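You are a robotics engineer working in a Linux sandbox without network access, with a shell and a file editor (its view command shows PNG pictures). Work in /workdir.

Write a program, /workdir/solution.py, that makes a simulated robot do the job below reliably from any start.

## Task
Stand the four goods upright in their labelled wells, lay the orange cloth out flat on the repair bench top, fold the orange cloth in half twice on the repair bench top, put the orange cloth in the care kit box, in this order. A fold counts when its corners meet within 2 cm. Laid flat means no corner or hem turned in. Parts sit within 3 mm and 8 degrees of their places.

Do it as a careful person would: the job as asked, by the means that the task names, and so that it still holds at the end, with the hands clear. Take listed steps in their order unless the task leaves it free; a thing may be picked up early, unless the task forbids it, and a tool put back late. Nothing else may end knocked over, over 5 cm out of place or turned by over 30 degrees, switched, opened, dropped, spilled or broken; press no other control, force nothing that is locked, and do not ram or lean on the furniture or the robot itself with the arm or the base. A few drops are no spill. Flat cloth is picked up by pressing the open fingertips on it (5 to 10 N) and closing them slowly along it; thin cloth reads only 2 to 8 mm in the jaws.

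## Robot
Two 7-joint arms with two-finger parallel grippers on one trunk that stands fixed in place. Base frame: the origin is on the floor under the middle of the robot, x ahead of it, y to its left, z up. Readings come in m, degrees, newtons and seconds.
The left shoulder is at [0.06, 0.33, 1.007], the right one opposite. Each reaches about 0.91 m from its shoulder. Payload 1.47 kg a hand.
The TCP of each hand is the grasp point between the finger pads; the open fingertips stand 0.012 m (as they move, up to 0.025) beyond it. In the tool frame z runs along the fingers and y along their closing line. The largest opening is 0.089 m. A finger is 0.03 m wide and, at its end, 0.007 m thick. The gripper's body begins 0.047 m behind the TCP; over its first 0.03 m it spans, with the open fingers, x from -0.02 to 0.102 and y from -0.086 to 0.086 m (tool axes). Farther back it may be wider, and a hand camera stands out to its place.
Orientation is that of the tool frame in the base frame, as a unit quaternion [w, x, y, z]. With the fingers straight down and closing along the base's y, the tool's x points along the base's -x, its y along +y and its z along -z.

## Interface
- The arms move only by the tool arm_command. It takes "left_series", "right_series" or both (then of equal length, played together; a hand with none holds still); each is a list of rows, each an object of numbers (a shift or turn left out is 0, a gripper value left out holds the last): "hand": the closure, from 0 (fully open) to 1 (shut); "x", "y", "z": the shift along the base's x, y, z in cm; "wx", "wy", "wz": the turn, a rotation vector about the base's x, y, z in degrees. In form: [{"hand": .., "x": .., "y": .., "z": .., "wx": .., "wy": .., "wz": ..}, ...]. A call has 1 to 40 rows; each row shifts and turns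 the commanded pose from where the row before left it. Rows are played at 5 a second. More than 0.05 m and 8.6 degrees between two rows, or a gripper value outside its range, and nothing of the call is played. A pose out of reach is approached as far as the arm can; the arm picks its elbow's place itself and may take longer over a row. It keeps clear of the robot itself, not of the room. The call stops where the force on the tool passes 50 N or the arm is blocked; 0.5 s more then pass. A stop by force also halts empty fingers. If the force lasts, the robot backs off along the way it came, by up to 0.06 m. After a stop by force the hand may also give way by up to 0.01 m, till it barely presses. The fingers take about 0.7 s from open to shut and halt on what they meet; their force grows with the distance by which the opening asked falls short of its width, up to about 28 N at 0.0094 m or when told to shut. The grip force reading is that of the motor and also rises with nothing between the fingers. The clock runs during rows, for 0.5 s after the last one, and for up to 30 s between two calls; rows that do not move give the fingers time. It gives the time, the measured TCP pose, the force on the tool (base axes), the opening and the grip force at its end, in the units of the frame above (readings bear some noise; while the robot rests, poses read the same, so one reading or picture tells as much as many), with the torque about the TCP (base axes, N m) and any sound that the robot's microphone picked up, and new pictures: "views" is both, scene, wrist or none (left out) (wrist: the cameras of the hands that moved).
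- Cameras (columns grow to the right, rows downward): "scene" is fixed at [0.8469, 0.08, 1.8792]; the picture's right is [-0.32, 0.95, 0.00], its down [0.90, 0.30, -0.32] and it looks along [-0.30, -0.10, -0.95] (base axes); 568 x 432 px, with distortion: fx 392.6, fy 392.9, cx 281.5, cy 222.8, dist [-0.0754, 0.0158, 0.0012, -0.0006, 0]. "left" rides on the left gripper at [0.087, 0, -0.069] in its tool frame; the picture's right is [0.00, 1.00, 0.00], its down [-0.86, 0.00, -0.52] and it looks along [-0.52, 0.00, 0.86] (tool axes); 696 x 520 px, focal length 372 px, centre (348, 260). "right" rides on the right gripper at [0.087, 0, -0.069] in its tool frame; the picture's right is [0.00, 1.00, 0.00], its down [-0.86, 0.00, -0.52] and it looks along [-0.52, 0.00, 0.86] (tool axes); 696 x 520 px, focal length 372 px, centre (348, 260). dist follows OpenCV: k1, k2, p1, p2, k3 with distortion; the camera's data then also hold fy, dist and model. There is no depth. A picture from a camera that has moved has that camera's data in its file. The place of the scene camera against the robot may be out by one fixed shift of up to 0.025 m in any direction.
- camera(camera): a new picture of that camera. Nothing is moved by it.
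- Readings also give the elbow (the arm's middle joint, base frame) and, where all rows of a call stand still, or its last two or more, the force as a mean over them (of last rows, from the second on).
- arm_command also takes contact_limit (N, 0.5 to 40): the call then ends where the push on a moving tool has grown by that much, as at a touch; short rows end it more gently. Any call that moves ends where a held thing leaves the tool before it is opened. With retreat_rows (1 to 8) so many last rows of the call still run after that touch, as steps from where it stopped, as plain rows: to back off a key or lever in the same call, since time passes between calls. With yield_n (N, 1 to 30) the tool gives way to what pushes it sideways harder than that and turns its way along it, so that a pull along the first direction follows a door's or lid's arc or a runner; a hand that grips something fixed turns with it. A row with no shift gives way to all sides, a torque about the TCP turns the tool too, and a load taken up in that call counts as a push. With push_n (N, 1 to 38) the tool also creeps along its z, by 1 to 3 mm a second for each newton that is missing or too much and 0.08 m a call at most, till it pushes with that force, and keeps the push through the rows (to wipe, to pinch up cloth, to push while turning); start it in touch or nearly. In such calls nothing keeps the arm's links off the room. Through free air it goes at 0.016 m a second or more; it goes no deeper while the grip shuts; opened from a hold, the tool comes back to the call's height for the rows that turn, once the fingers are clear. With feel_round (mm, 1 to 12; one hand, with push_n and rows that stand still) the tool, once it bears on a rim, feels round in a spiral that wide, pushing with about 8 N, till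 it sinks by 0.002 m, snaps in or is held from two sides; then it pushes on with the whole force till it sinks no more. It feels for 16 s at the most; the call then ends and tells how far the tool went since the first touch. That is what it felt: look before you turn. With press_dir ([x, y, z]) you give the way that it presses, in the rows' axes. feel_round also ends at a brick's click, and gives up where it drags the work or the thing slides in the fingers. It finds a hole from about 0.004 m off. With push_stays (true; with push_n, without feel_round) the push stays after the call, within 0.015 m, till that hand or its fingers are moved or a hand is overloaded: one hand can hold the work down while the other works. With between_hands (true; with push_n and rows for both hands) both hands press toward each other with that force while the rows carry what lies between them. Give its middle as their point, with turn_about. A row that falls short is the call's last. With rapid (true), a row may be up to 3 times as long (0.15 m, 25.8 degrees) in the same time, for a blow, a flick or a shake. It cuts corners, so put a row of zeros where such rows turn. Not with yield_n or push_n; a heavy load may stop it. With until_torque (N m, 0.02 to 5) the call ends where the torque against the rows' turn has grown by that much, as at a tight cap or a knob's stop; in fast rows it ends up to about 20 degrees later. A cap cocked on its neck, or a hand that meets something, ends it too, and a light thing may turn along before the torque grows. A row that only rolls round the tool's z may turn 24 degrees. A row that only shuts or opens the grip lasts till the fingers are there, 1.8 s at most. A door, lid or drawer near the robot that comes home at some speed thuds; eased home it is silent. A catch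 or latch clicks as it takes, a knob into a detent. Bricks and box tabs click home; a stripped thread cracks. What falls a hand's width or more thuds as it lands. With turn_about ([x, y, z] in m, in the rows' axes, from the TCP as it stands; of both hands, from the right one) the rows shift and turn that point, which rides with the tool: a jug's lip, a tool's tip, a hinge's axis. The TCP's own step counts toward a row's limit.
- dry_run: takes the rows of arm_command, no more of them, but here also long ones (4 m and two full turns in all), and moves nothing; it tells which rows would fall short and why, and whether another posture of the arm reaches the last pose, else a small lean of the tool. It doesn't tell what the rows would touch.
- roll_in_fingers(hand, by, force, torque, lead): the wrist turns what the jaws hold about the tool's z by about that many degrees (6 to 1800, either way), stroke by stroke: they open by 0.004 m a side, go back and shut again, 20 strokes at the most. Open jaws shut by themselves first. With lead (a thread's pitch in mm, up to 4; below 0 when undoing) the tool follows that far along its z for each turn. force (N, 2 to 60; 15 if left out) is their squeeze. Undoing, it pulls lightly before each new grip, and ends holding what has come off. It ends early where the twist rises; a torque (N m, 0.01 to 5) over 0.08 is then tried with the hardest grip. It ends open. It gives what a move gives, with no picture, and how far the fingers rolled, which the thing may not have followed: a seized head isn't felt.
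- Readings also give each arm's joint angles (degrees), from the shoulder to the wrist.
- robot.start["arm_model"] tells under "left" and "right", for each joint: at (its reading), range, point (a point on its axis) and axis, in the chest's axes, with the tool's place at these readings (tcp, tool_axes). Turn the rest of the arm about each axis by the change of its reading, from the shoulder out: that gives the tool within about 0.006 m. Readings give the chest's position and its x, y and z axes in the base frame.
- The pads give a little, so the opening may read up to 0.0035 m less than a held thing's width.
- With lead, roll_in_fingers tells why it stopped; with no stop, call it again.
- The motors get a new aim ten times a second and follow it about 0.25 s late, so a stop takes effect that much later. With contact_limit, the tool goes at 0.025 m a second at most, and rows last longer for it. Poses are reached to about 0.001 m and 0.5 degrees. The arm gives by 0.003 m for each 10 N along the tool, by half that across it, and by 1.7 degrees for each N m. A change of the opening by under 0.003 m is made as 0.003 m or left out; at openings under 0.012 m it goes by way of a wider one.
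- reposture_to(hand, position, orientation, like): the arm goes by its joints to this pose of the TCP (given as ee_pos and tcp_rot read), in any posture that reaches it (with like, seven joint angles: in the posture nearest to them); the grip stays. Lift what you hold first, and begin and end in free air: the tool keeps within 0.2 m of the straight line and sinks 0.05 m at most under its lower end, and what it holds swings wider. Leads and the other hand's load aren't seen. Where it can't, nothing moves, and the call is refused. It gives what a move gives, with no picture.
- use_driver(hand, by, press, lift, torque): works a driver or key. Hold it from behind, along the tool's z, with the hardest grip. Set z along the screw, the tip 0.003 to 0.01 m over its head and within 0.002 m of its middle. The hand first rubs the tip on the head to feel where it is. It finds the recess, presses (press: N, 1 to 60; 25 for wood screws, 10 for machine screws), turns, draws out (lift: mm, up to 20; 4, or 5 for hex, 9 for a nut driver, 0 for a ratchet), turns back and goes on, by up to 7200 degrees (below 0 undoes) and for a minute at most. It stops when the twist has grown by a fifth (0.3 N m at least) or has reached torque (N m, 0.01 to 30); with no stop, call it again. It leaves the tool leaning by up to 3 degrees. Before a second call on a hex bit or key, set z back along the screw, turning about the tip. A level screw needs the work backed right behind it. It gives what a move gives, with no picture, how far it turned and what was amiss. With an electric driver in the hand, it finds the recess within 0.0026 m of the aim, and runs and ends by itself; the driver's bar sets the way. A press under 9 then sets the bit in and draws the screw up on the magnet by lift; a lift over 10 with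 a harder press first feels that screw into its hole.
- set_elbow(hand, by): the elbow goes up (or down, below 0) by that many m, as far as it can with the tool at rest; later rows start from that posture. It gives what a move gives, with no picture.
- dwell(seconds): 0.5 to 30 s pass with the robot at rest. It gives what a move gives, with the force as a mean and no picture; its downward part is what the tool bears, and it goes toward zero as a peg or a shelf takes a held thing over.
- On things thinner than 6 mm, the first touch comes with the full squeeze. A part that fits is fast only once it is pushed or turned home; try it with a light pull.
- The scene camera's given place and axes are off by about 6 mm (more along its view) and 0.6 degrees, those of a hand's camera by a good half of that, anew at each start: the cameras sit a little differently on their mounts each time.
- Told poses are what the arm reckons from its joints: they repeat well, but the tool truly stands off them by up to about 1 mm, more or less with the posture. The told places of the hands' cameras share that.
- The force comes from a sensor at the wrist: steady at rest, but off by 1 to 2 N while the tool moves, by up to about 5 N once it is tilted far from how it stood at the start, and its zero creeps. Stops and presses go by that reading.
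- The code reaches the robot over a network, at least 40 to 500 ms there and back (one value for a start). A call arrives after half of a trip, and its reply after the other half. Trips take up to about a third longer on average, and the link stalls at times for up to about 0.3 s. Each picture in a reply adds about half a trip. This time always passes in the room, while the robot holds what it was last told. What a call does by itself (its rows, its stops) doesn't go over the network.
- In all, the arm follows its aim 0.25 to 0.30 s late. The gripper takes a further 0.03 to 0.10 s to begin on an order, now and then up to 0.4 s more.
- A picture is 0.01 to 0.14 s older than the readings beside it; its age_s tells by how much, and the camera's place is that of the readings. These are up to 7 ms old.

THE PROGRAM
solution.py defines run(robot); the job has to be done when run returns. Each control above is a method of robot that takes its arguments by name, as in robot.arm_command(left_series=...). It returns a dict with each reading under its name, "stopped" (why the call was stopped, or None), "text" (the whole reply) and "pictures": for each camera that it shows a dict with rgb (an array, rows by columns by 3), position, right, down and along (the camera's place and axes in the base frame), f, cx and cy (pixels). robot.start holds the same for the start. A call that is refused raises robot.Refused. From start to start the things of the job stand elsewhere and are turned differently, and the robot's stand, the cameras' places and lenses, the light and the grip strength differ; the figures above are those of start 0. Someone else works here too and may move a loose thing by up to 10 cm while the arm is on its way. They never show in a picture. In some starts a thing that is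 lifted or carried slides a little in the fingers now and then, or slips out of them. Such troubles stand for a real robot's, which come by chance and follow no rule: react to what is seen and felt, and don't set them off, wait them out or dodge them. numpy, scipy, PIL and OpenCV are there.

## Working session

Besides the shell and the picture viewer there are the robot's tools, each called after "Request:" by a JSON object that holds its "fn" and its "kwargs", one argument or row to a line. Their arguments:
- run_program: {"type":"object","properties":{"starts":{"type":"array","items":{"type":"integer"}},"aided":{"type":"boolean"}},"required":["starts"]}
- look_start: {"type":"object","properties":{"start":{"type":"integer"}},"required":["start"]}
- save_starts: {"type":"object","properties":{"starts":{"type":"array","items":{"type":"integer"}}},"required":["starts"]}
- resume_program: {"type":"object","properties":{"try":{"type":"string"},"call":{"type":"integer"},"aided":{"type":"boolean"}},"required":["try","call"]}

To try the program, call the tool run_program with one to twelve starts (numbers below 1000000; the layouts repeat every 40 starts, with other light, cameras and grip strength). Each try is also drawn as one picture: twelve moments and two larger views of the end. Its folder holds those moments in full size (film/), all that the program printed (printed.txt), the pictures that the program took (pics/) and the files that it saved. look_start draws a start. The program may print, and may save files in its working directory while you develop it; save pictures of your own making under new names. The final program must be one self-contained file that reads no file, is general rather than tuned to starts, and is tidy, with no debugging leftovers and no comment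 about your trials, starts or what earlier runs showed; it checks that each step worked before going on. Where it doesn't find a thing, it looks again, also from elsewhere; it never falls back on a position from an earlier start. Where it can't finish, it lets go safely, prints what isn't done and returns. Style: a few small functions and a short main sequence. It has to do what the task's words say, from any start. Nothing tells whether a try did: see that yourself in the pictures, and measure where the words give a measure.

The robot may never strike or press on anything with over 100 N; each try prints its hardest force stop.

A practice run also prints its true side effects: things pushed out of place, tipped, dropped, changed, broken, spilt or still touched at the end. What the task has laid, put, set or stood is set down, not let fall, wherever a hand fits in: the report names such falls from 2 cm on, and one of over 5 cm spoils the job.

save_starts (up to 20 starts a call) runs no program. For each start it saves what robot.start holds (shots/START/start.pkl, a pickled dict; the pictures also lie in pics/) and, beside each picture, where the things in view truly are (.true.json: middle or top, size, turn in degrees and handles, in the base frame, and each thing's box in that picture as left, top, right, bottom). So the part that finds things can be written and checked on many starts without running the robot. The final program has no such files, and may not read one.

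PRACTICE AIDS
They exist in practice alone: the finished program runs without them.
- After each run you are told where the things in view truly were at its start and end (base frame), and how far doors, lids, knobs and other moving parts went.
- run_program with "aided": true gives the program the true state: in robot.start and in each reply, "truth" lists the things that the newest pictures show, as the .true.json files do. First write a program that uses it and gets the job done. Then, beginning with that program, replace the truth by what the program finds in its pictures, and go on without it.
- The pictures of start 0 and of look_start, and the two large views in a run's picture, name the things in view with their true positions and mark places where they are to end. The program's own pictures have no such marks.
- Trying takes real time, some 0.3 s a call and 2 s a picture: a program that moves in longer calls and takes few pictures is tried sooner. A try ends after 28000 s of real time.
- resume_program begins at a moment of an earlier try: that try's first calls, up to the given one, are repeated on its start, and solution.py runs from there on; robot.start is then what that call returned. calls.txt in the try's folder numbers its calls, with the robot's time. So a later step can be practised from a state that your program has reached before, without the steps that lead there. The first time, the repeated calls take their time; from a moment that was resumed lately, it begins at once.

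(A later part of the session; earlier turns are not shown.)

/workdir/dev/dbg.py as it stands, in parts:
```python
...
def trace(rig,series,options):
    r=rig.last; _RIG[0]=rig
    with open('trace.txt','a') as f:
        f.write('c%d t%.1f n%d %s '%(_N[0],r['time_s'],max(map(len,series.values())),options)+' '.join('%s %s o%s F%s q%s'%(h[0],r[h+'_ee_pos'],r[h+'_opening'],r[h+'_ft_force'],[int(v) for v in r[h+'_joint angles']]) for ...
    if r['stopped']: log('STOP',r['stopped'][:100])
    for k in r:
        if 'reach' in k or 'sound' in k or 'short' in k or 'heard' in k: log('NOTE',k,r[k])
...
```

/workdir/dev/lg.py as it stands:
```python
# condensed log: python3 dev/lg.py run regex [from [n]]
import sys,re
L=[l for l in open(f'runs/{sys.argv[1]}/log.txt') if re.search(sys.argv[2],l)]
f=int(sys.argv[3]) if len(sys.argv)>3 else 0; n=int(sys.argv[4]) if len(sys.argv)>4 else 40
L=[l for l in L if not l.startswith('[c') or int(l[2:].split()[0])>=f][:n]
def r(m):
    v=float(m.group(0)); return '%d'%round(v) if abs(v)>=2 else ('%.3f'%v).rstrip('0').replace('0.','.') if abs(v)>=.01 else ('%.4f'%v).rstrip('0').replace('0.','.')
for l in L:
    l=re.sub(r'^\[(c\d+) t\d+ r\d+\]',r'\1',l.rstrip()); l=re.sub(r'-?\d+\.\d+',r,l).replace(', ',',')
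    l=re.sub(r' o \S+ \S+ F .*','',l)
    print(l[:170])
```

Request:
{"fn": "run_program", "kwargs": {
  "starts": [8,9,10,11,12,13,14,15],
  "aided": true
}}

```text
start 8: the program ran to its end; ended at 612 s after 246 calls; force stops 0; side effects: none; picture: runs/035_start8/film.png
truly, at the start (base frame, m): screen spray middle [0.503, -0.323, 0.774], turned 77.0 degrees; green tube of cotton buds middle [0.659, -0.248, 0.807], turned -111.0 degrees; red dust brush middle [0.611, -0.268, 0.815], turned -100.0 degrees; yellow felt squeegee middle [0.599, -0.335, 0.802], turned -100.0 degrees; orange cloth middle [0.578, -0.036, 0.78], its own corners [[0.52, -0.041, 0.761], [0.581, -0.135, 0.761], [0.531, -0.029, 0.765], [0.589, 0.086, 0.761]], 21% lying open; repair bench top top [0.825, 0.26, 0.76], turned -90.0 degrees; care kit box top [0.615, 0.28, 0.764], turned -90.0 degrees; goods stand middle [0.614, -0.25, 0.771], turned -100.0 degrees; care kit box middle [0.65, 0.28, 0.773], turned -90.0 degrees
truly, at the end (base frame, m): screen spray middle [0.751, 0.359, 0.812], turned -176.0 degrees; green tube of cotton buds middle [0.75, 0.315, 0.805], turned -37.0 degrees; red dust brush middle [0.75, 0.276, 0.813], turned -41.0 degrees; yellow felt squeegee middle [0.749, 0.219, 0.8], turned -90.0 degrees; orange cloth middle [0.627, 0.293, 0.767], its own corners [[0.714, 0.259, 0.782], [0.714, 0.259, 0.768], [0.714, 0.256, 0.775], [0.714, 0.254, 0.783]], 26% lying open; repair bench top top [0.825, 0.26, 0.76], turned -90.0 degrees; care kit box top [0.613, 0.28, 0.764], turned -90.0 degrees; care kit box middle [0.649, 0.28, 0.773], turned -90.0 degrees; goods stand middle [0.613, -0.251, 0.771], turned -101.0 degrees; phone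 main board middle [0.84, 0.26, 0.761], turned -78.0 degrees; job card middle [0.795, 0.5, 0.76], turned -90.0 degrees; screen cleaning sponge middle [0.9, 0.39, 0.77]
truly, parts that move: holder clamp knob turns from 0 (shut) to 5400 (open) degrees: 0 at the start, 0 to 0 on the way, 0 at the end; tweezers leg turns from 0 (shut) to 5 (open) degrees: -0 at the start, -0 to -0 on the way, -0 at the end; holder jaw slides from 0 (shut) to 45 (open) mm: 0 at the start, 0 to 0 on the way, 0 at the end; heating plate knob turns from 0 (shut) to 120 (open) degrees: 0 at the start, 0 to 0 on the way, 0 at the end
The goods and the folded cloth are in the box.

start 9: the program ran to its end; ended at 699 s after 291 calls; force stops 0; side effects: none; picture: runs/035_start9/film.png
truly, at the start (base frame, m): screen spray middle [0.483, -0.268, 0.808], turned 173.0 degrees; green tube of cotton buds middle [0.692, -0.263, 0.801], turned 115.0 degrees; red dust brush middle [0.573, -0.313, 0.815], turned -94.0 degrees; yellow felt squeegee middle [0.568, -0.381, 0.802], turned -94.0 degrees; orange cloth middle [0.57, 0.018, 0.783], its own corners [[0.513, 0.008, 0.761], [0.555, -0.096, 0.761], [0.508, -0.031, 0.78], [0.626, 0.09, 0.761]], 20% lying open; repair bench top top [0.825, 0.26, 0.76], turned -90.0 degrees; care kit box top [0.615, 0.28, 0.764], turned -90.0 degrees; bagged phone case middle [0.587, -0.823, 0.903], turned 160.0 degrees; bagged phone case middle [0.625, -0.823, 0.903], turned 160.0 degrees; care kit box middle [0.65, 0.28, 0.773], turned -90.0 degrees; bagged phone case middle [0.663, -0.823, 0.903], turned 160.0 degrees; bagged phone case middle [0.701, -0.823, 0.903], turned 160.0 degrees
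truly, at the end (base frame, m): screen spray middle [0.759, 0.359, 0.812], turned -129.0 degrees; green tube of cotton buds middle [0.759, 0.313, 0.805], turned 178.0 degrees; red dust brush middle [0.758, 0.277, 0.813], turned -50.0 degrees; yellow felt squeegee middle [0.757, 0.217, 0.8], turned -91.0 degrees; orange cloth middle [0.64, 0.297, 0.768], its own corners [[0.693, 0.238, 0.769], [0.677, 0.24, 0.768], [0.723, 0.259, 0.776], [0.723, 0.273, 0.787]], 25% lying open; repair bench top top [0.825, 0.26, 0.76], turned -90.0 degrees; care kit box top [0.622, 0.281, 0.764], turned -90.0 degrees; goods stand middle [0.574, -0.299, 0.771], turned -94.0 degrees; care kit box middle [0.657, 0.281, 0.773], turned -90.0 degrees; phone main board middle [0.84, 0.26, 0.761], turned -78.0 degrees; job card middle [0.795, 0.5, 0.76], turned -90.0 degrees; screen cleaning sponge middle [0.9, 0.39, 0.77]
truly, parts that move: holder clamp knob turns from 0 (shut) to 5400 (open) degrees: 0 at the start, 0 to 0 on the way, 0 at the end; holder jaw slides from 0 (shut) to 45 (open) mm: 0 at the start, 0 to 0 on the way, 0 at the end; heating plate knob turns from 0 (shut) to 120 (open) degrees: 0 at the start, 0 to 0 on the way, 0 at the end
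The goods and the folded cloth are in the box.

start 10: the program ran to its end; ended at 786 s after 340 calls; force stops 0; side effects: none; picture: runs/035_start10/film.png
truly, at the start (base frame, m): screen spray middle [0.505, -0.316, 0.808], turned 73.0 degrees; green tube of cotton buds middle [0.501, -0.43, 0.801], turned -67.0 degrees; red dust brush middle [0.642, -0.309, 0.815], turned -61.0 degrees; yellow felt squeegee middle [0.675, -0.369, 0.802], turned -61.0 degrees; orange cloth middle [0.613, 0.015, 0.777], its own corners [[0.577, -0.013, 0.761], [0.651, -0.088, 0.761], [0.57, -0.046, 0.769], [0.63, 0.166, 0.762]], 27% lying open; repair bench top top [0.825, 0.26, 0.76], turned -90.0 degrees; care kit box top [0.615, 0.28, 0.764], turned -90.0 degrees; bagged phone case middle [0.587, -0.823, 0.903], turned 160.0 degrees; bagged phone case middle [0.625, -0.823, 0.903], turned 160.0 degrees; bagged phone case middle [0.663, -0.823, 0.903], turned 160.0 degrees
truly, at the end (base frame, m): screen spray middle [0.728, 0.146, 0.812], turned 122.0 degrees; green tube of cotton buds middle [0.726, 0.102, 0.805], turned 20.0 degrees; red dust brush middle [0.725, 0.064, 0.813], turned -12.0 degrees; yellow felt squeegee middle [0.723, 0.005, 0.8], turned -91.0 degrees; orange cloth middle [0.543, 0.036, 0.776], its own corners [[0.588, -0.028, 0.776], [0.599, -0.028, 0.779], [0.6, -0.026, 0.775], [0.585, -0.029, 0.777]], 21% lying open; repair bench top top [0.825, 0.26, 0.76], turned -90.0 degrees; care kit box top [0.588, 0.071, 0.764], turned -91.0 degrees; goods stand middle [0.634, -0.297, 0.771], turned -61.0 degrees; care kit box middle [0.624, 0.07, 0.773], turned -91.0 degrees; phone main board middle [0.84, 0.26, 0.761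], turned -78.0 degrees; job card middle [0.795, 0.5, 0.76], turned -90.0 degrees; screen cleaning sponge middle [0.9, 0.39, 0.77]
truly, parts that move: heating plate knob turns from 0 (shut) to 120 (open) degrees: 0 at the start, 0 to 0 on the way, 0 at the end; holder clamp knob turns from 0 (shut) to 5400 (open) degrees: 0 at the start, 0 to 0 on the way, 0 at the end; tweezers leg turns from 0 (shut) to 5 (open) degrees: -0 at the start, -0 to -0 on the way, -0 at the end; holder jaw slides from 0 (shut) to 45 (open) mm: 0 at the start, 0 to 0 on the way, 0 at the end
Not done: fold and pack cloth (a pose is out of reach)
Not done: the cloth is not packed.

start 11: the program ran to its end; ended at 795 s after 317 calls; force stops 0; side effects: none; picture: runs/035_start11/film.png
truly, at the start (base frame, m): screen spray middle [0.514, -0.304, 0.808], turned 30.0 degrees; green tube of cotton buds middle [0.531, -0.183, 0.801], turned 23.0 degrees; red dust brush middle [0.624, -0.324, 0.815], turned -90.0 degrees; yellow felt squeegee middle [0.624, -0.392, 0.802], turned -90.0 degrees; orange cloth middle [0.599, -0.022, 0.782], its own corners [[0.548, -0.01, 0.761], [0.589, -0.1, 0.761], [0.546, -0.013, 0.806], [0.677, 0.06, 0.761]], 22% lying open; repair bench top top [0.825, 0.26, 0.76], turned -90.0 degrees; care kit box top [0.615, 0.28, 0.764], turned -90.0 degrees; goods stand middle [0.624, -0.306, 0.771], turned -90.0 degrees; care kit box middle [0.65, 0.28, 0.773], turned -90.0 degrees
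truly, at the end (base frame, m): screen spray middle [0.804, -0.059, 0.812], turned 22.0 degrees; green tube of cotton buds middle [0.766, -0.08, 0.805], turned 85.0 degrees; red dust brush middle [0.727, -0.096, 0.813], turned -120.0 degrees; yellow felt squeegee middle [0.681, -0.127, 0.8], turned -151.0 degrees; orange cloth middle [0.633, 0.293, 0.765], its own corners [[0.59, 0.2, 0.767], [0.595, 0.2, 0.761], [0.559, 0.233, 0.765], [0.588, 0.222, 0.762]], 27% lying open; repair bench top top [0.825, 0.26, 0.76], turned -90.0 degrees; care kit box top [0.669, 0.023, 0.764], turned -151.0 degrees; goods stand middle [0.625, -0.307, 0.771], turned -90.0 degrees; phone main board middle [0.84, 0.26, 0.761], turned -78.0 degrees; job card middle [0.795, 0.5, 0.76], turned -90.0 degrees; screen cleaning sponge middle [0.9, 0.39, 0.77]
truly, parts that move: heating plate knob turns from 0 (shut) to 120 (open) degrees: 0 at the start, 0 to 0 on the way, 0 at the end; holder clamp knob turns from 0 (shut) to 5400 (open) degrees: 0 at the start, 0 to 0 on the way, 0 at the end; tweezers leg turns from 0 (shut) to 5 (open) degrees: -0 at the start, -0 to -0 on the way, -0 at the end; holder jaw slides from 0 (shut) to 45 (open) mm: 0 at the start, 0 to 0 on the way, 0 at the end
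The goods and the folded cloth are in the box.

start 12: the program ran to its end; ended at 533 s after 158 calls; force stops 0; side effects: none; picture: runs/035_start12/film.png
truly, at the start (base frame, m): screen spray middle [0.578, -0.021, 0.774], turned 65.0 degrees; green tube of cotton buds middle [0.562, -0.221, 0.807], turned -134.0 degrees; red dust brush middle [0.619, -0.171, 0.815], turned -115.0 degrees; yellow felt squeegee middle [0.591, -0.233, 0.802], turned -115.0 degrees; orange cloth middle [0.651, 0.117, 0.782], its own corners [[0.601, 0.127, 0.763], [0.643, 0.03, 0.761], [0.601, 0.086, 0.763], [0.682, 0.232, 0.761]], 23% lying open; repair bench top top [0.825, 0.36, 0.76], turned -90.0 degrees; care kit box top [0.615, 0.38, 0.764], turned -90.0 degrees; bagged phone case middle [0.587, -0.723, 0.903], turned 160.0 degrees; bagged phone case middle [0.625, -0.723, 0.903], turned 160.0 degrees; bagged phone case middle [0.663, -0.723, 0.903], turned 160.0 degrees; bagged phone case middle [0.701, -0.723, 0.903], turned 160.0 degrees; bagged phone case middle [0.755, -0.723, 0.901], turned 160.0 degrees
truly, at the end (base frame, m): screen spray middle [0.561, -0.026, 0.808], turned 171.0 degrees; green tube of cotton buds middle [0.751, 0.415, 0.805], turned -103.0 degrees; red dust brush middle [0.751, 0.376, 0.813], turned 13.0 degrees; yellow felt squeegee middle [0.752, 0.319, 0.8], turned -90.0 degrees; orange cloth middle [0.651, 0.117, 0.782], its own corners [[0.601, 0.127, 0.763], [0.643, 0.03, 0.761], [0.601, 0.086, 0.763], [0.682, 0.232, 0.761]], 23% lying open; repair bench top top [0.825, 0.36, 0.76], turned -90.0 degrees; care kit box top [0.614, 0.381, 0.764], turned -90.0 degrees; bagged phone case middle [0.587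, -0.723, 0.903], turned 160.0 degrees; bagged phone case middle [0.625, -0.723, 0.903], turned 160.0 degrees; bagged phone case middle [0.663, -0.723, 0.903], turned 160.0 degrees; care kit box middle [0.65, 0.381, 0.773], turned -90.0 degrees; bagged phone case middle [0.701, -0.723, 0.903], turned 160.0 degrees
truly, parts that move: tweezers leg turns from 0 (shut) to 5 (open) degrees: -0 at the start, -0 to -0 on the way, -0 at the end; holder clamp knob turns from 0 (shut) to 5400 (open) degrees: 0 at the start, 0 to 0 on the way, 0 at the end; holder jaw slides from 0 (shut) to 45 (open) mm: 0 at the start, 0 to 0 on the way, 0 at the end
Not done: stand goods (not in its well: spray)
Not done: the cloth is not packed.

start 13: the program ran to its end; ended at 906 s after 389 calls; force stops 0; side effects: none; picture: runs/035_start13/film.png
truly, at the start (base frame, m): screen spray middle [0.69, -0.277, 0.774], turned 86.0 degrees; green tube of cotton buds middle [0.584, -0.157, 0.801], turned 1.0 degrees; red dust brush middle [0.588, -0.346, 0.815], turned -96.0 degrees; yellow felt squeegee middle [0.581, -0.414, 0.802], turned -96.0 degrees; orange cloth middle [0.581, 0.023, 0.779], its own corners [[0.545, 0.006, 0.761], [0.627, -0.085, 0.761], [0.541, -0.038, 0.773], [0.594, 0.13, 0.761]], 22% lying open; repair bench top top [0.825, 0.26, 0.76], turned -90.0 degrees; care kit box top [0.615, 0.28, 0.764], turned -90.0 degrees; goods stand middle [0.59, -0.328, 0.771], turned -96.0 degrees; care kit box middle [0.65, 0.28, 0.773], turned -90.0 degrees
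truly, at the end (base frame, m): screen spray middle [0.749, 0.349, 0.812], turned -84.0 degrees; green tube of cotton buds middle [0.749, 0.306, 0.805], turned 34.0 degrees; red dust brush middle [0.748, 0.268, 0.813], turned -53.0 degrees; yellow felt squeegee middle [0.747, 0.21, 0.8], turned -91.0 degrees; orange cloth middle [0.65, -0.057, 0.763], its own corners [[0.784, -0.167, 0.771], [0.518, -0.199, 0.761], [0.507, 0.085, 0.762], [0.76, 0.051, 0.78]], 88% lying open; repair bench top top [0.825, 0.26, 0.76], turned -90.0 degrees; care kit box top [0.612, 0.276, 0.764], turned -92.0 degrees; goods stand middle [0.59, -0.328, 0.771], turned -97.0 degrees; care kit box middle [0.647, 0.275, 0.773], turned -92.0 degrees; phone main board middle [0.84, 0.26, 0.761], turned -78.0 degrees; job card middle [0.795, 0.5, 0.76], turned -90.0 degrees; screen cleaning sponge middle [0.9, 0.39, 0.77]
truly, parts that move: heating plate knob turns from 0 (shut) to 120 (open) degrees: 0 at the start, 0 to 0 on the way, 0 at the end; holder clamp knob turns from 0 (shut) to 5400 (open) degrees: 0 at the start, 0 to 0 on the way, 0 at the end
Not done: fold and pack cloth (the cloth does not come flat)
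Not done: the cloth is not packed.

start 14: the program ran to its end; ended at 804 s after 309 calls; force stops 0; side effects: none; picture: runs/035_start14/film.png
truly, at the start (base frame, m): screen spray middle [0.693, -0.149, 0.808], turned 49.0 degrees; green tube of cotton buds middle [0.504, -0.353, 0.801], turned 100.0 degrees; red dust brush middle [0.57, -0.333, 0.815], turned -90.0 degrees; yellow felt squeegee middle [0.57, -0.401, 0.802], turned -90.0 degrees; orange cloth middle [0.604, 0.043, 0.78], its own corners [[0.573, 0.009, 0.761], [0.661, -0.053, 0.761], [0.599, -0.037, 0.787], [0.622, 0.167, 0.775]], 24% lying open; repair bench top top [0.825, 0.26, 0.76], turned -90.0 degrees; care kit box top [0.615, 0.28, 0.764], turned -90.0 degrees; goods stand middle [0.57, -0.315, 0.771], turned -90.0 degrees
truly, at the end (base frame, m): screen spray middle [0.759, 0.359, 0.812], turned 84.0 degrees; green tube of cotton buds middle [0.76, 0.315, 0.805], turned 156.0 degrees; red dust brush middle [0.759, 0.276, 0.813], turned -38.0 degrees; yellow felt squeegee middle [0.758, 0.217, 0.8], turned -90.0 degrees; orange cloth middle [0.731, -0.07, 0.765], its own corners [[0.621, -0.094, 0.762], [0.766, 0.078, 0.783], [0.6, -0.049, 0.761], [0.772, -0.23, 0.761]], 44% lying open; repair bench top top [0.825, 0.26, 0.76], turned -90.0 degrees; care kit box top [0.622, 0.282, 0.764], turned -91.0 degrees; goods stand middle [0.571, -0.315, 0.771], turned -90.0 degrees; care kit box middle [0.657, 0.281, 0.773], turned -91.0 degrees; phone main board middle [0.84, 0.26, 0.761], turned -78.0 degrees; job card middle [0.795, 0.5, 0.76], turned -90.0 degrees; screen cleaning sponge middle [0.9, 0.39, 0.77]
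truly, parts that move: heating plate knob turns from 0 (shut) to 120 (open) degrees: 0 at the start, 0 to 0 on the way, 0 at the end; holder clamp knob turns from 0 (shut) to 5400 (open) degrees: 0 at the start, 0 to 0 on the way, 0 at the end; tweezers leg turns from 0 (shut) to 5 (open) degrees: -0 at the start, -0 to -0 on the way, -0 at the end; holder jaw slides from 0 (shut) to 45 (open) mm: 0 at the start, 0 to 0 on the way, 0 at the end
Not done: fold and pack cloth (the cloth does not come flat)
Not done: the cloth is not packed.

start 15: the program ran to its end; ended at 523 s after 146 calls; force stops 0; side effects: none; picture: runs/035_start15/film.png
truly, at the start (base frame, m): screen spray middle [0.692, -0.261, 0.808], turned 20.0 degrees; green tube of cotton buds middle [0.506, -0.354, 0.801], turned -122.0 degrees; red dust brush middle [0.57, -0.383, 0.815], turned -90.0 degrees; yellow felt squeegee middle [0.57, -0.451, 0.802], turned -90.0 degrees; orange cloth middle [0.648, -0.056, 0.783], its own corners [[0.604, -0.063, 0.761], [0.667, -0.157, 0.761], [0.609, -0.116, 0.764], [0.666, 0.042, 0.761]], 21% lying open; repair bench top top [0.825, 0.21, 0.76], turned -90.0 degrees; care kit box top [0.615, 0.23, 0.764], turned -90.0 degrees; bagged phone case middle [0.587, -0.873, 0.903], turned 160.0 degrees; bagged phone case middle [0.625, -0.873, 0.903], turned 160.0 degrees
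truly, at the end (base frame, m): screen spray middle [0.752, 0.31, 0.812], turned 73.0 degrees; green tube of cotton buds middle [0.752, 0.266, 0.805], turned -79.0 degrees; red dust brush middle [0.859, 0.093, 0.767], turned -166.0 degrees; yellow felt squeegee middle [0.753, 0.17, 0.8], turned -90.0 degrees; orange cloth middle [0.648, -0.056, 0.783], its own corners [[0.604, -0.063, 0.761], [0.667, -0.157, 0.761], [0.609, -0.116, 0.764], [0.666, 0.042, 0.761]], 21% lying open; repair bench top top [0.825, 0.21, 0.76], turned -90.0 degrees; care kit box top [0.616, 0.23, 0.764], turned -90.0 degrees; goods stand middle [0.57, -0.364, 0.771], turned -90.0 degrees
truly, parts that move: heating plate knob turns from 0 (shut) to 120 (open) degrees: 0 at the start, 0 to 0 on the way, 0 at the end; holder jaw slides from 0 (shut) to 45 (open) mm: 0 at the start, 0 to 0 on the way, 0 at the end
Not done: stand goods (not in its well: brush)
Not done: the cloth is not packed.
```

```bash
cd /workdir; for s in 8 9; do echo == $s; python3 dev/lg.py 035_start$s 'pair|shape|TROUBLE|STOP|NOTE|landed|flat|strokes|taut|cloth true|at |there' | cut -c1-190; done
```

```text
== 8
c31 STOP stopped in row 2 (left hand): the force on the tool changed by as much as was asked; the commanded p
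c50 STOP stopped in row 2 (left hand): the force on the tool changed by as much as was asked; the commanded p
c67 STOP stopped in row 2 (right hand): the force on the tool changed by as much as was asked; the commanded
c85 STOP stopped in row 2 (left hand): the force on the tool changed by as much as was asked; the commanded p
c104 STOP stopped in row 2 (left hand): the force on the tool changed by as much as was asked; the commanded p
c119 STOP stopped in row 2 (right hand): the force on the tool changed by as much as was asked; the commanded
c124 cloth true 520,-41,1 580,-134,1 531,-29,5 589,86,1 open .21 top .818
c124 shape 0 .206 [-211,-198,-136,-85,-222,-204] [24,24,16,8]
c124 pair [[.611,.07],[.616,-.121]] False .123
c134 taut .232 2 .0032 .0035
c140 cloth true 563,-77,1 762,-222,1 687,-58,4 782,69,1 open .51 top .801
c140 shape 0 .529 [-263,-63,-9,24,-122,-84] [1.,5,7,3]
c146 cloth true 510,66,1 572,-215,17 625,7,2 803,55,1 open .6 top .79
c146 pair [[.508,.067],[.566,-.218]] False .449
c154 taut .243 3 .0019 .0019
c160 cloth true 790,69,9 788,-215,2 501,-217,1 502,72,1 open .98 top .769
c160 shape 0 1.014 [-6,-5,-4,-4,-10,-4] [1.,1.,3,5]
c162 cloth true 790,69,9 788,-215,2 501,-217,1 502,72,1 open .98 top .769
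c162 shape 0 1.015 [-6,-5,-4,-4,-9,-4] [2,1.,3,5]
c168 cloth true 750,58,9 749,-223,3 461,-229,0 460,63,1 open .98 top .769
c168 there [[.462,.065],[.461,-.222],[.746,-.22],[.747,.06]]
c174 cloth true 745,57,9 746,-224,3 458,-232,-2 455,60,0 open .98 top .769
c174 there [[.455,.062],[.459,-.221],[.744,-.22],[.741,.061]]
c178 flat 743,59,9 744,-225,3 462,-229,18 463,58,18 | tips 470,44,8 469,-203,7 o .0016 .0016
c180 landed 743,59,9 750,-226,4 732,-222,44 723,56,36 | tips 723,44,22 730,-202,22 o .0016 .0016
c185 cloth true 743,59,9 751,-226,1 754,-232,1 750,59,11 open .51 top .771
c185 shape 1 1.051 [-6,2,1.,8,3,3] [5,7,9,7]
c191 cloth true 507,49,9 790,45,1 795,48,1 507,55,11 open .5 top .771
c197 cloth true 456,44,6 746,51,1 751,54,1 457,51,6 open .51 top .768
c197 there [[.458,.054],[.455,-.095],[.75,-.087],[.747,.055]]
c201 flat 463,45,19 743,51,1 747,54,1 463,48,21 | tips 471,35,9 471,-75,9 o .0019 .0024
c203 landed 737,51,35 744,53,1 749,55,1 738,54,36 | tips 737,41,23 736,-72,22 o .0019 .0019
c208 cloth true 761,53,2 744,53,1 748,55,2 764,56,1 open .26 top .775
c208 shape 2 1.084 [1.,2,3,7,5,4] [2,1.,2,2]
c218 cloth true 599,111,2 583,111,1 588,112,2 604,112,1 open .26 top .774
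c218 there [[.454,.119],[.451,-.033],[.599,-.034],[.602,.113]]
c222 flat 589,114,3 581,112,1 585,114,1 594,115,2 | tips 471,42,8 o .004
c224 at 714,258,23 714,259,8 714,255,16 714,254,23 | tips 610,337,30 o .0032
c233 cloth true 714,259,22 714,259,8 714,256,15 714,254,23 open .26 top .789
c233 shape 2 1.035 [-7,-5,2,4,.,-4] [.,2,3,4]
== 9
c31 STOP stopped in row 2 (left hand): the force on the tool changed by as much as was asked; the commanded p
c50 STOP stopped in row 2 (left hand): the force on the tool changed by as much as was asked; the commanded p
c69 STOP stopped in row 2 (left hand): the force on the tool changed by as much as was asked; the commanded p
c86 STOP stopped in row 2 (right hand): the force on the tool changed by as much as was asked; the commanded
c100 STOP stopped in row 2 (left hand): the force on the tool changed by as much as was asked; the commanded p
c115 STOP stopped in row 2 (right hand): the force on the tool changed by as much as was asked; the commanded
c120 cloth true 513,8,1 555,-96,1 508,-31,20 626,90,1 open .2 top .821
c120 shape 0 .204 [-249,-210,-119,-64,-216,-194] [32,22,5,1.]
c120 pair [[.616,.127],[.554,-.097]] False .187
c133 taut .263 .9 .0031 .0024
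c139 cloth true 556,-74,1 787,-228,1 641,-26,1 759,100,4 open .55 top .791
c139 shape 0 .573 [-249,-28,-16,16,-84,-131] [16,1.,5,15]
c145 cloth true 524,89,1 552,-196,1 614,51,1 808,71,2 open .6 top .788
c145 pair [[.524,.087],[.55,-.195]] False .409
c153 taut .242 4 .002 .0027
c159 cloth true 790,71,9 745,-171,7 515,-234,1 505,54,1 open .96 top .773
c159 shape 0 .995 [-54,-5,-4,5,-43,-.] [6,1.,11,5]
c159 strokes 3
c176 cloth true 796,64,8 807,-207,1 534,-241,1 506,49,1 open .96 top .773
c176 shape 0 .998 [-20,-10,-2,-2,-14,-10] [5,1.,11,3]
c176 pair [[.505,.046],[.533,-.24]] True .534
c184 flat 751,62,8 738,-206,1 464,-216,12 466,73,11 | tips 468,55,6 469,-197,7 o .0017 .0017
c186 landed 482,79,1 487,-204,9 759,-214,31 760,71,30 | tips 761,54,21 759,-198,19 o .0017 .0017
c191 cloth true 482,79,1 487,-204,9 774,-218,4 777,74,1 open 1. top .77
c191 shape 0 1.035 [-4,-2,1.,1.,4,-7] [5,9,.,4]
c191 strokes 2
c205 cloth true 484,79,1 483,-213,6 774,-218,3 777,74,1 open 1. top .766
c205 shape 0 1.035 [-.,-.,2,2,3,.] [4,4,.,3]
c207 cloth true 484,79,1 483,-213,6 774,-218,3 777,74,1 open 1. top .766
c207 shape 0 1.034 [-.,1.,2,2,3,1.] [4,4,.,3]
c213 cloth true 461,67,-11 462,-222,5 753,-223,3 750,66,1 open .98 top .767
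c213 there [[.458,.069],[.458,-.222],[.75,-.223],[.747,.065]]
c217 flat 463,64,21 463,-219,15 750,-224,2 746,68,1 | tips 470,49,10 469,-204,7 o .0017 .0017
c219 landed 732,60,38 736,-217,34 753,-225,2 752,67,1 | tips 732,49,22 735,-206,21 o .0017 .0017
c224 cloth true 706,68,3 702,-219,13 753,-225,2 752,67,1 open .47 top .775
c224 shape 1 .974 [-10,-7,1.,14,3,3] [5,3,8,9]
c230 cloth true 502,3,3 786,-1,13 792,49,2 505,50,1 open .47 top .775
c236 cloth true 456,2,-1 743,13,14 749,63,2 456,49,0 open .47 top .775
c236 there [[.46,.048],[.452,-.088],[.755,-.076],[.746,.061]]
c242 cloth true 451,2,-2 738,18,14 743,68,2 450,50,-1 open .47 top .775
```

```bash
cd /workdir && cat dev/lg.py dev/mos.py; python3 dev/mos.py runs/035_start8/o_*cloth.png runs/035_start9/o_*cloth.png -c 7 -s 0.5
```

```text
# condensed log: python3 dev/lg.py run regex [from [n]]
import sys,re
L=[l for l in open(f'runs/{sys.argv[1]}/log.txt') if re.search(sys.argv[2],l)]
f=int(sys.argv[3]) if len(sys.argv)>3 else 0; n=int(sys.argv[4]) if len(sys.argv)>4 else 40
L=[l for l in L if not l.startswith('[c') or int(l[2:].split()[0])>=f][:n]
def r(m):
    v=float(m.group(0)); return '%d'%round(v) if abs(v)>=2 else ('%.3f'%v).rstrip('0').replace('0.','.') if abs(v)>=.01 else ('%.4f'%v).rstrip('0').replace('0.','.')
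for l in L:
    l=re.sub(r'^\[(c\d+) t\d+ r\d+\]',r'\1',l.rstrip()); l=re.sub(r'-?\d+\.\d+',r,l).replace(', ',',')
    l=re.sub(r' o \S+ \S+ F .*','',l)
    print(l[:170])
import sys
from PIL import Image, ImageDraw
import argparse
ap=argparse.ArgumentParser(); ap.add_argument('files',nargs='+'); ap.add_argument('-c',type=int,default=3); ap.add_argument('-s',type=float,default=1); ap.add_argument('-o',default='v/m.png'); ap.add_argument('-b',default=None)
a=ap.parse_args()
ims=[Image.open(f).convert('RGB') for f in a.files]
if a.b: ims=[i.crop(tuple(map(int,a.b.split(',')))) for i in ims]
ims=[i.resize((int(i.width*a.s),int(i.height*a.s)),Image.LANCZOS) for i in ims]
w=max(i.width for i in ims);h=max(i.height for i in ims)
c=min(a.c,len(ims))
W=Image.new('RGB',(w*c,h*((len(ims)+c-1)//c)))
for k,i in enumerate(ims):
    ImageDraw.Draw(i).text((3,3),'/'.join(a.files[k].replace('pics/','').split('/')[-2:]),fill=(255,255,0))
    W.paste(i,(w*(k%c),h*(k//c)))
W.save(a.o)
```

View /workdir/v/m.png

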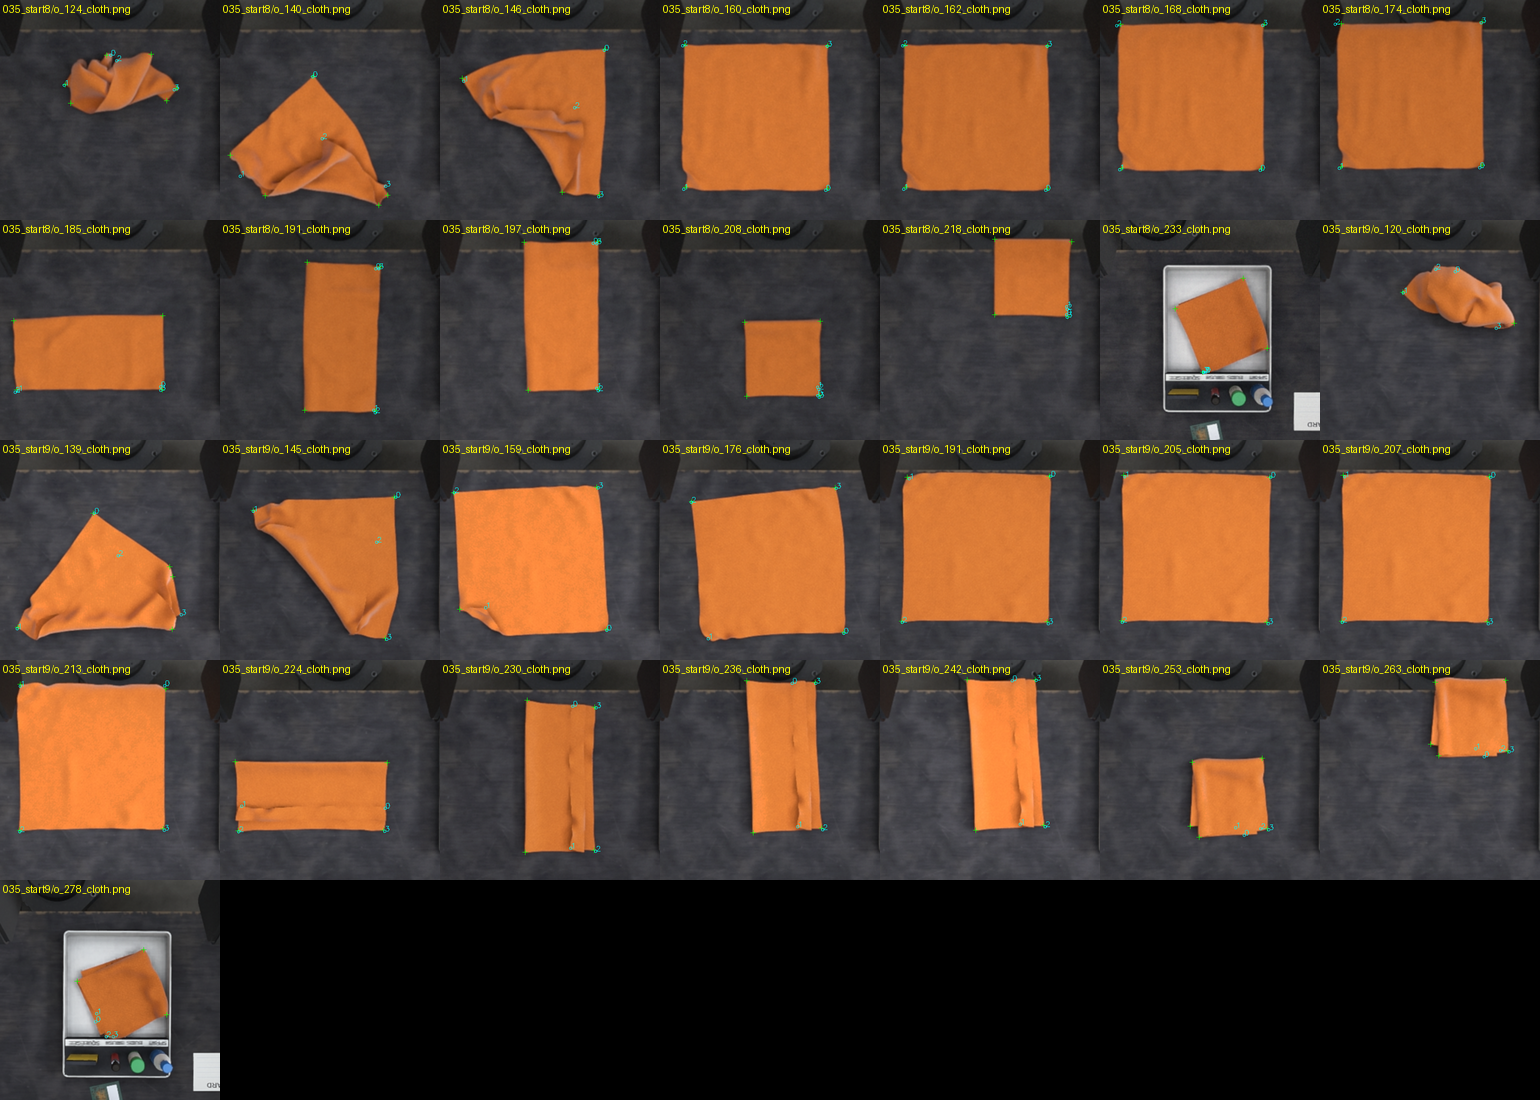

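```bash
cd /workdir && sed -i "s/if r\['stopped'\]: log/if r['stopped'] and 'as was asked' not in r['stopped']: log/" dev/dbg.py; for s in 10 11; do echo == $s; python3 dev/lg.py 035_start$s 'pair|shape|TROUBLE|STOP(?!.*as was asked)|NOTE|landed|flat|strokes|taut|\] at |box|stand ' 100 80| cut -c1-150; done; python3 dev/mos.py runs/035_start10/o_*cloth.png runs/035_start11/o_*cloth.png -c 8 -s 0.44
```

```text
== 10
c111 stand [.633,-.297] [.091,.25] -61 [.634,-.294,.771]
c114 stand grip .021 [.641,-.312,.769]
c124 shape 0 .273 [-229,-203,-74,-58,-191,-160] [41,15,18,5]
c131 pair [[.685,.082],[.713,-.14]] False .194
c147 taut .331 2 .0025 .0025
c153 shape 0 .473 [-242,-68,-44,49,-137,-67] [4,23,13,7]
c159 pair [[.553,.077],[.557,-.188]] False .248
c166 taut .215 5 .0021 .0025
c174 shape 0 .961 [-41,-33,-13,2,-44,-18] [3,1.,22,7]
c174 strokes 2
c190 shape 0 .909 [-37,-22,-22,.,-17,-41] [4,1.,2,6]
c196 pair [[.503,.078],[.545,-.207]] False .438
c203 taut .24 .95 .0021 .0015
c209 shape 0 .991 [-30,-23,-9,-1.,-24,-20] [3,4,9,13]
c209 strokes 2
c223 shape 0 1.018 [-6,-6,-5,-4,-13,-1.] [5,4,5,2]
c225 shape 0 1.018 [-6,-6,-5,-2,-13,-1.] [4,4,6,2]
c241 flat 464,63,12 462,-220,21 737,-213,13 735,67,20 | tips 469,41,5 470,-210,8 o .0015 .0015
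c243 landed 714,71,37 729,-203,41 740,-212,13 735,68,20 | tips 714,52,23 727,-199,22 o .0015 .0015
c248 shape 1 1.035 [-3,3,-4,10,-1.,6] [4,4,9,7]
c270 flat 458,39,28 734,65,13 736,55,12 460,52,24 | tips 471,32,9 469,-75,7 o .0021 .0029
c272 landed 726,48,44 738,63,14 739,55,11 725,60,41 | tips 724,41,22 730,-66,22 o .0021 .0025
c277 shape 2 1.062 [-4,-2,-1.,6,-4,3] [1.,1.,4,6]
c280 box [.649,.281,.25] [1.,1.,1.,.9,1.,.7,1.]
c291 flat 591,109,10 564,118,14 575,113,10 581,116,16 | tips 472,39,12 o .0032
c293 at 715,252,19 716,266,24 716,264,15 716,263,25 | tips 611,336,29 o .0029
c302 shape 2 1.04 [-9,-3,-2,-2,-3,-8] [2,4,6,4]
c304 box [.65,.281,-.125] [1.,1.,1.,1.,1.,.7,1.]
c323 flat 578,-38,27 588,-36,17 588,-35,13 576,-39,30 | tips 472,32,15 o .014
c324 TROUBLE fold_and_pack_cloth a pose is out of reach
c330 stand [.639,-.375] [.09,.248] . [.641,-.372,.771]
c333 stand grip .021 [.657,-.375,.768]
c339 stand [.633,-.3] [.09,.249] -61 [.634,-.297,.771]
== 11
c101 box [.649,.285,-.188] [1.,1.,1.,.8,1.,.5,1.]
c103 box [.651,.283,.188] [1.,1.,.2,.,.6,.5,.7]
c116 stand [.624,-.307] [.09,.25] 90 [.624,-.305,.771]
c119 stand grip .021 [.624,-.324,.769]
c126 shape 0 .224 [-218,-200,-135,-90,-240,-195] [55,24,27,9]
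c126 pair [[.653,.097],[.649,-.086]] False .087
c135 taut .19 1.45 .0023 .0023
c141 shape 0 .64 [-209,-64,-17,-9,-100,-105] [4,1.,32,9]
c147 pair [[.533,.102],[.528,-.177]] False .428
c155 taut .239 1.55 .002 .002
c161 shape 0 .991 [-35,-21,-1.,-.,-15,-27] [1.,4,8,15]
c161 strokes 2
c175 shape 0 1.011 [-14,-8,-6,-2,-5,-16] [1.,4,5,13]
c175 strokes 2
c189 shape 0 .985 [-21,-17,-4,-3,-16,-16] [2,4,5,13]
c189 pair [[.523,.095],[.514,-.192]] True .51
c197 flat 745,-188,13 464,-208,16 463,79,21 732,67,23 | tips 471,57,8 469,-193,8 o .0017 .0017
c199 landed 481,-198,1 760,-204,34 758,75,40 496,92,1 | tips 761,58,21 760,-193,20 o .0017 .0017
c204 shape 0 1.037 [-2,-.,1.,2,-1.,2] [5,5,2,1.]
c206 shape 0 1.038 [-3,1.,2,2,-.,2] [5,6,2,1.]
c217 flat 464,-217,21 747,-219,1 749,75,1 465,66,19 | tips 471,51,9 471,-191,10 o .0017 .0017
c219 landed 736,-215,42 757,-220,1 748,74,1 728,62,37 | tips 729,51,21 735,-194,22 o .0017 .0017
c224 shape 1 1.048 [-12,-1.,9,15,8,8] [4,2,5,9]
c240 flat 745,67,6 743,62,1 463,52,20 465,57,20 | tips 471,38,10 470,-67,8 o .0023 .0029
c242 landed 751,67,6 749,63,1 738,63,36 739,68,33 | tips 739,49,22 740,-58,23 o .002 .0023
c247 shape 2 1.093 [-1.,.,3,7,3,2] [2,2,4,3]
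c250 box [.658,.284,1.562] [1.,1.,1.,.9,1.,.6,1.]
c261 flat 581,116,3 579,112,1 591,117,5 593,119,1 | tips 472,43,9 o .0032
c263 at 725,268,16 724,268,5 726,265,28 725,260,24 | tips 618,337,30 o .0032
c272 shape 2 1.026 [-10,-8,2,2,-5,-5] [.,3,6,2]
c274 box [.658,.283,1.625] [1.,1.,1.,1.,1.,.6,1.]
c293 flat 576,-38,12 571,-37,8 551,-48,35 560,-37,11 | tips 471,35,13 o .017
c295 at 590,200,7 595,200,1 559,233,5 588,222,2 | tips 619,338,31 o .0023
c304 shape 2 1.098 [-19,-18,7,16,-8,-.] [8,7,4,2]
c307 stand [.638,-.385] [.09,.25] . [.638,-.385,.771]
c310 stand grip .02 [.656,-.384,.77]
c316 stand [.624,-.308] [.09,.248] 90 [.625,-.307,.771]
```

View /workdir/v/m.png

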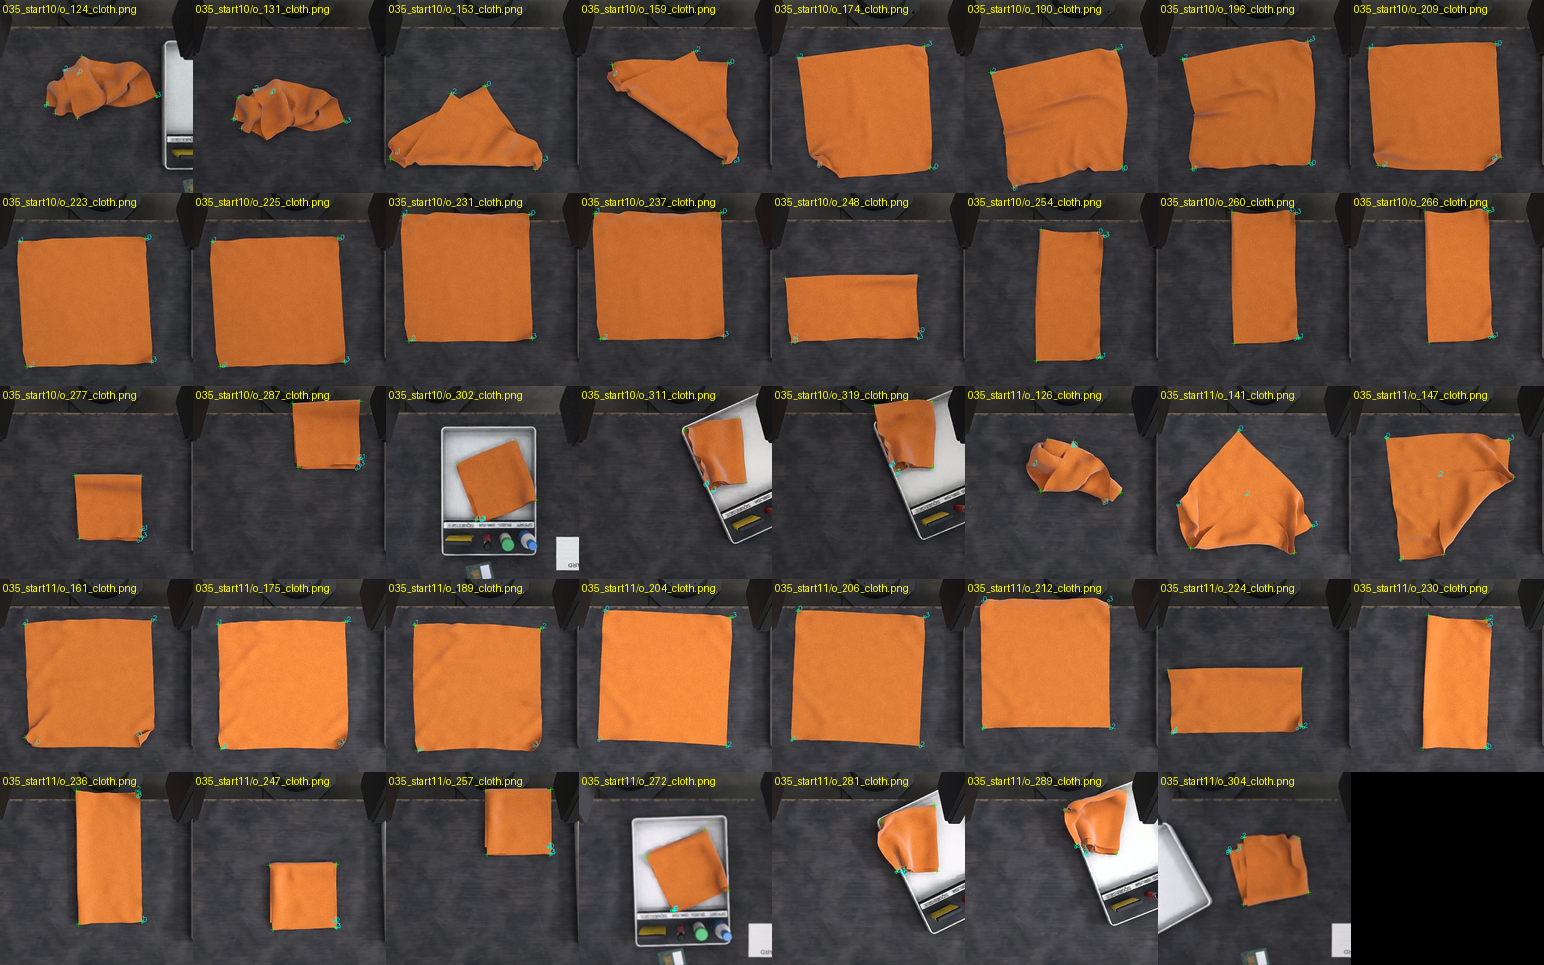

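```bash
cd /workdir && for s in 13 14; do echo == $s; python3 dev/lg.py 035_start$s 'pair|shape|TROUBLE|STOP(?!.*as was asked)|NOTE|landed|flat|strokes|taut|\] at |pinched' 100 80| cut -c1-150; done; python3 dev/mos.py runs/035_start13/o_*cloth.png runs/035_start14/o_*cloth.png -c 8 -s 0.44
```

```text
== 13
c137 TROUBLE stand_goods it found no way there; nothing moved
c200 shape 0 .233 [-246,-235,-77,-53,-169,-191] [20,34,3,17]
c200 pair [[.616,.133],[.625,-.086]] False .197
c203 pinched 546,11,1 611,-51,1 547,-37,17 574,125,1 | tips 575,117,2 607,-46,3 o .0024 .0032
c214 taut .289 .7 .0024 .0032
c220 shape 0 .433 [-170,-134,-51,30,-151,-108] [4,68,3,.]
c226 pair [[.564,.094],[.526,-.14]] False .175
c229 pinched 568,-124,1 788,-111,1 571,-128,2 571,50,0 | tips 565,48,2 570,-123,2 o .0041 .002
c233 taut .193 4 .0028 .002
c239 shape 0 .47 [-158,-141,-80,43,-149,-121] [7,-4,42,92]
c245 pair [[.541,.086],[.555,-.185]] False .134
c248 pinched 567,-139,8 564,45,20 573,-142,16 754,-102,20 | tips 559,42,2 580,-146,2 o .0032 .0032
c253 taut .23 4 .0032 .0028
c259 shape 0 .453 [-241,-63,-52,28,-145,-150] [7,5,12,29]
c265 pair [[.559,.11],[.546,-.204]] False .248
c268 pinched 753,-45,7 606,97,23 751,-56,12 577,-168,18 | tips 600,88,2 586,-178,2 o .0036 .0064
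c276 taut .306 .85 .0036 .0032
c282 shape 0 .449 [-192,-110,-52,48,-103,-141] [77,16,1.,5]
c288 pair [[.57,.098],[.54,-.167]] False .126
c291 pinched 549,-119,2 546,61,14 563,-127,18 760,-134,12 | tips 550,58,2 562,-126,2 o .0043 .0024
c294 taut .186 3 .0036 .0024
c300 shape 0 .351 [-232,-74,-62,-33,-199,-104] [36,2,2,4]
c300 pair [[.794,.039],[.774,-.174]] False .188
c303 pinched 746,-139,2 761,19,37 711,-171,9 574,-129,6 | tips 758,15,8 741,-143,4 o .011 .0036
c309 taut .224 3 .011 .0032
c315 shape 0 .352 [-220,-115,-61,12,-175,-151] [4,26,11,.]
c321 pair [[.573,.104],[.559,-.197]] False .136
c324 pinched 722,-61,2 609,73,19 711,-105,13 577,-155,19 | tips 601,65,4 577,-156,2 o .0076 .0052
c332 taut .287 1.15 .0032 .0032
c338 shape 0 .424 [-264,-234,31,42,-77,-86] [12,28,1.,6]
c344 pair [[.587,.103],[.514,-.13]] False .148
c347 pinched 561,-124,11 563,65,21 548,-131,1 757,-144,9 | tips 578,58,3 558,-113,2 o .0076 .0032
c350 taut .175 4 .0032 .0015
c356 shape 0 .602 [-143,-82,-40,-22,-105,-91] [6,16,2,5]
c362 pair [[.541,.037],[.556,-.169]] False .31
c365 pinched 586,-131,10 756,-175,1 633,49,10 590,33,30 | tips 574,2,1 588,-132,2 o .0024 .0024
c370 taut .181 6 .0024 .0024
c376 shape 0 .907 [-57,-32,-20,-7,-25,-60] [4,5,1.,29]
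c376 TROUBLE fold_and_pack_cloth the cloth does not come flat
== 14
c124 shape 0 .265 [-228,-191,-84,-83,-197,-181] [32,19,22,10]
c131 pair [[.692,.059],[.695,-.145]] False .086
c134 pinched 608,-67,1 687,-130,1 615,-127,2 650,44,7 | tips 655,35,3 667,-110,2 o .0015 .0025
c148 taut .331 2 .0015 .0025
c154 shape 0 .425 [-209,-87,-44,57,-148,-65] [5,45,9,-4]
c160 pair [[.529,.071],[.601,-.19]] False .277
c163 pinched 559,35,10 585,-149,8 553,28,11 783,84,2 | tips 560,35,2 587,-148,1 o .0025 .0031
c166 taut .186 1.75 .0025 .0028
c172 shape 0 .433 [-253,-66,-45,27,-91,-142] [13,4,1.,5]
c178 pair [[.713,.103],[.54,-.153]] False .196
c181 pinched 768,-148,11 588,-145,2 764,-162,2 702,62,11 | tips 703,59,2 588,-149,2 o .0071 .0065
c188 taut .282 .85 .0037 .004
c194 shape 0 .448 [-237,-69,-60,17,-151,-93] [7,24,14,8]
c200 pair [[.579,.124],[.528,-.169]] True .317
c208 flat 646,-103,4 470,65,1 636,-40,1 471,-200,11 | tips 470,61,7 470,-201,9 o .0047 .0037
c210 landed 588,-92,1 747,56,20 604,-46,1 761,-200,20 | tips 760,59,20 760,-200,20 o .0037 .0031
c215 shape 0 .456 [-229,-74,-62,5,-154,-148] [27,13,10,12]
c215 pair [[.794,.071],[.786,-.222]] False .167
c218 pinched 590,-91,1 752,50,15 608,-44,1 757,-202,2 | tips 758,45,6 749,-199,2 o .004 .0037
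c223 taut .264 1.3 .0037 .0031
c229 shape 0 .448 [-232,-82,-63,1.,-98,-162] [19,24,12,21]
c229 pair [[.791,.073],[.794,-.211]] False .198
c232 pinched 602,-92,1 744,59,15 611,-33,1 768,-188,1 | tips 752,53,7 761,-183,3 o .011 .0031
c239 taut .281 1.6 .0087 .0031
c245 shape 0 .443 [-233,-77,-56,4,-152,-98] [11,20,16,19]
c245 pair [[.791,.072],[.801,-.213]] False .274
c248 pinched 608,-100,1 744,60,15 607,-47,1 770,-202,1 | tips 752,53,7 762,-193,4 o .0093 .0071
c256 taut .31 .8 .0093 .0071
c262 shape 0 .453 [-240,-64,-53,28,-148,-80] [10,20,14,7]
c262 pair [[.793,.095],[.798,-.214]] False .284
c265 pinched 611,-92,1 754,70,23 606,-40,1 754,-211,1 | tips 759,67,6 759,-197,3 o .0043 .0031
c273 taut .306 1.15 .0043 .0031
c279 shape 0 .452 [-232,-64,-53,16,-147,-85] [5,24,22,12]
c279 pair [[.789,.094],[.804,-.209]] False .295
c282 pinched 622,-97,1 753,66,20 604,-43,2 759,-217,0 | tips 755,68,5 764,-192,4 o .0056 .0037
c290 taut .306 1.15 .0053 .0028
c296 shape 0 .453 [-258,-61,-47,36,-153,-74] [5,13,15,10]
c296 TROUBLE fold_and_pack_cloth the cloth does not come flat
```

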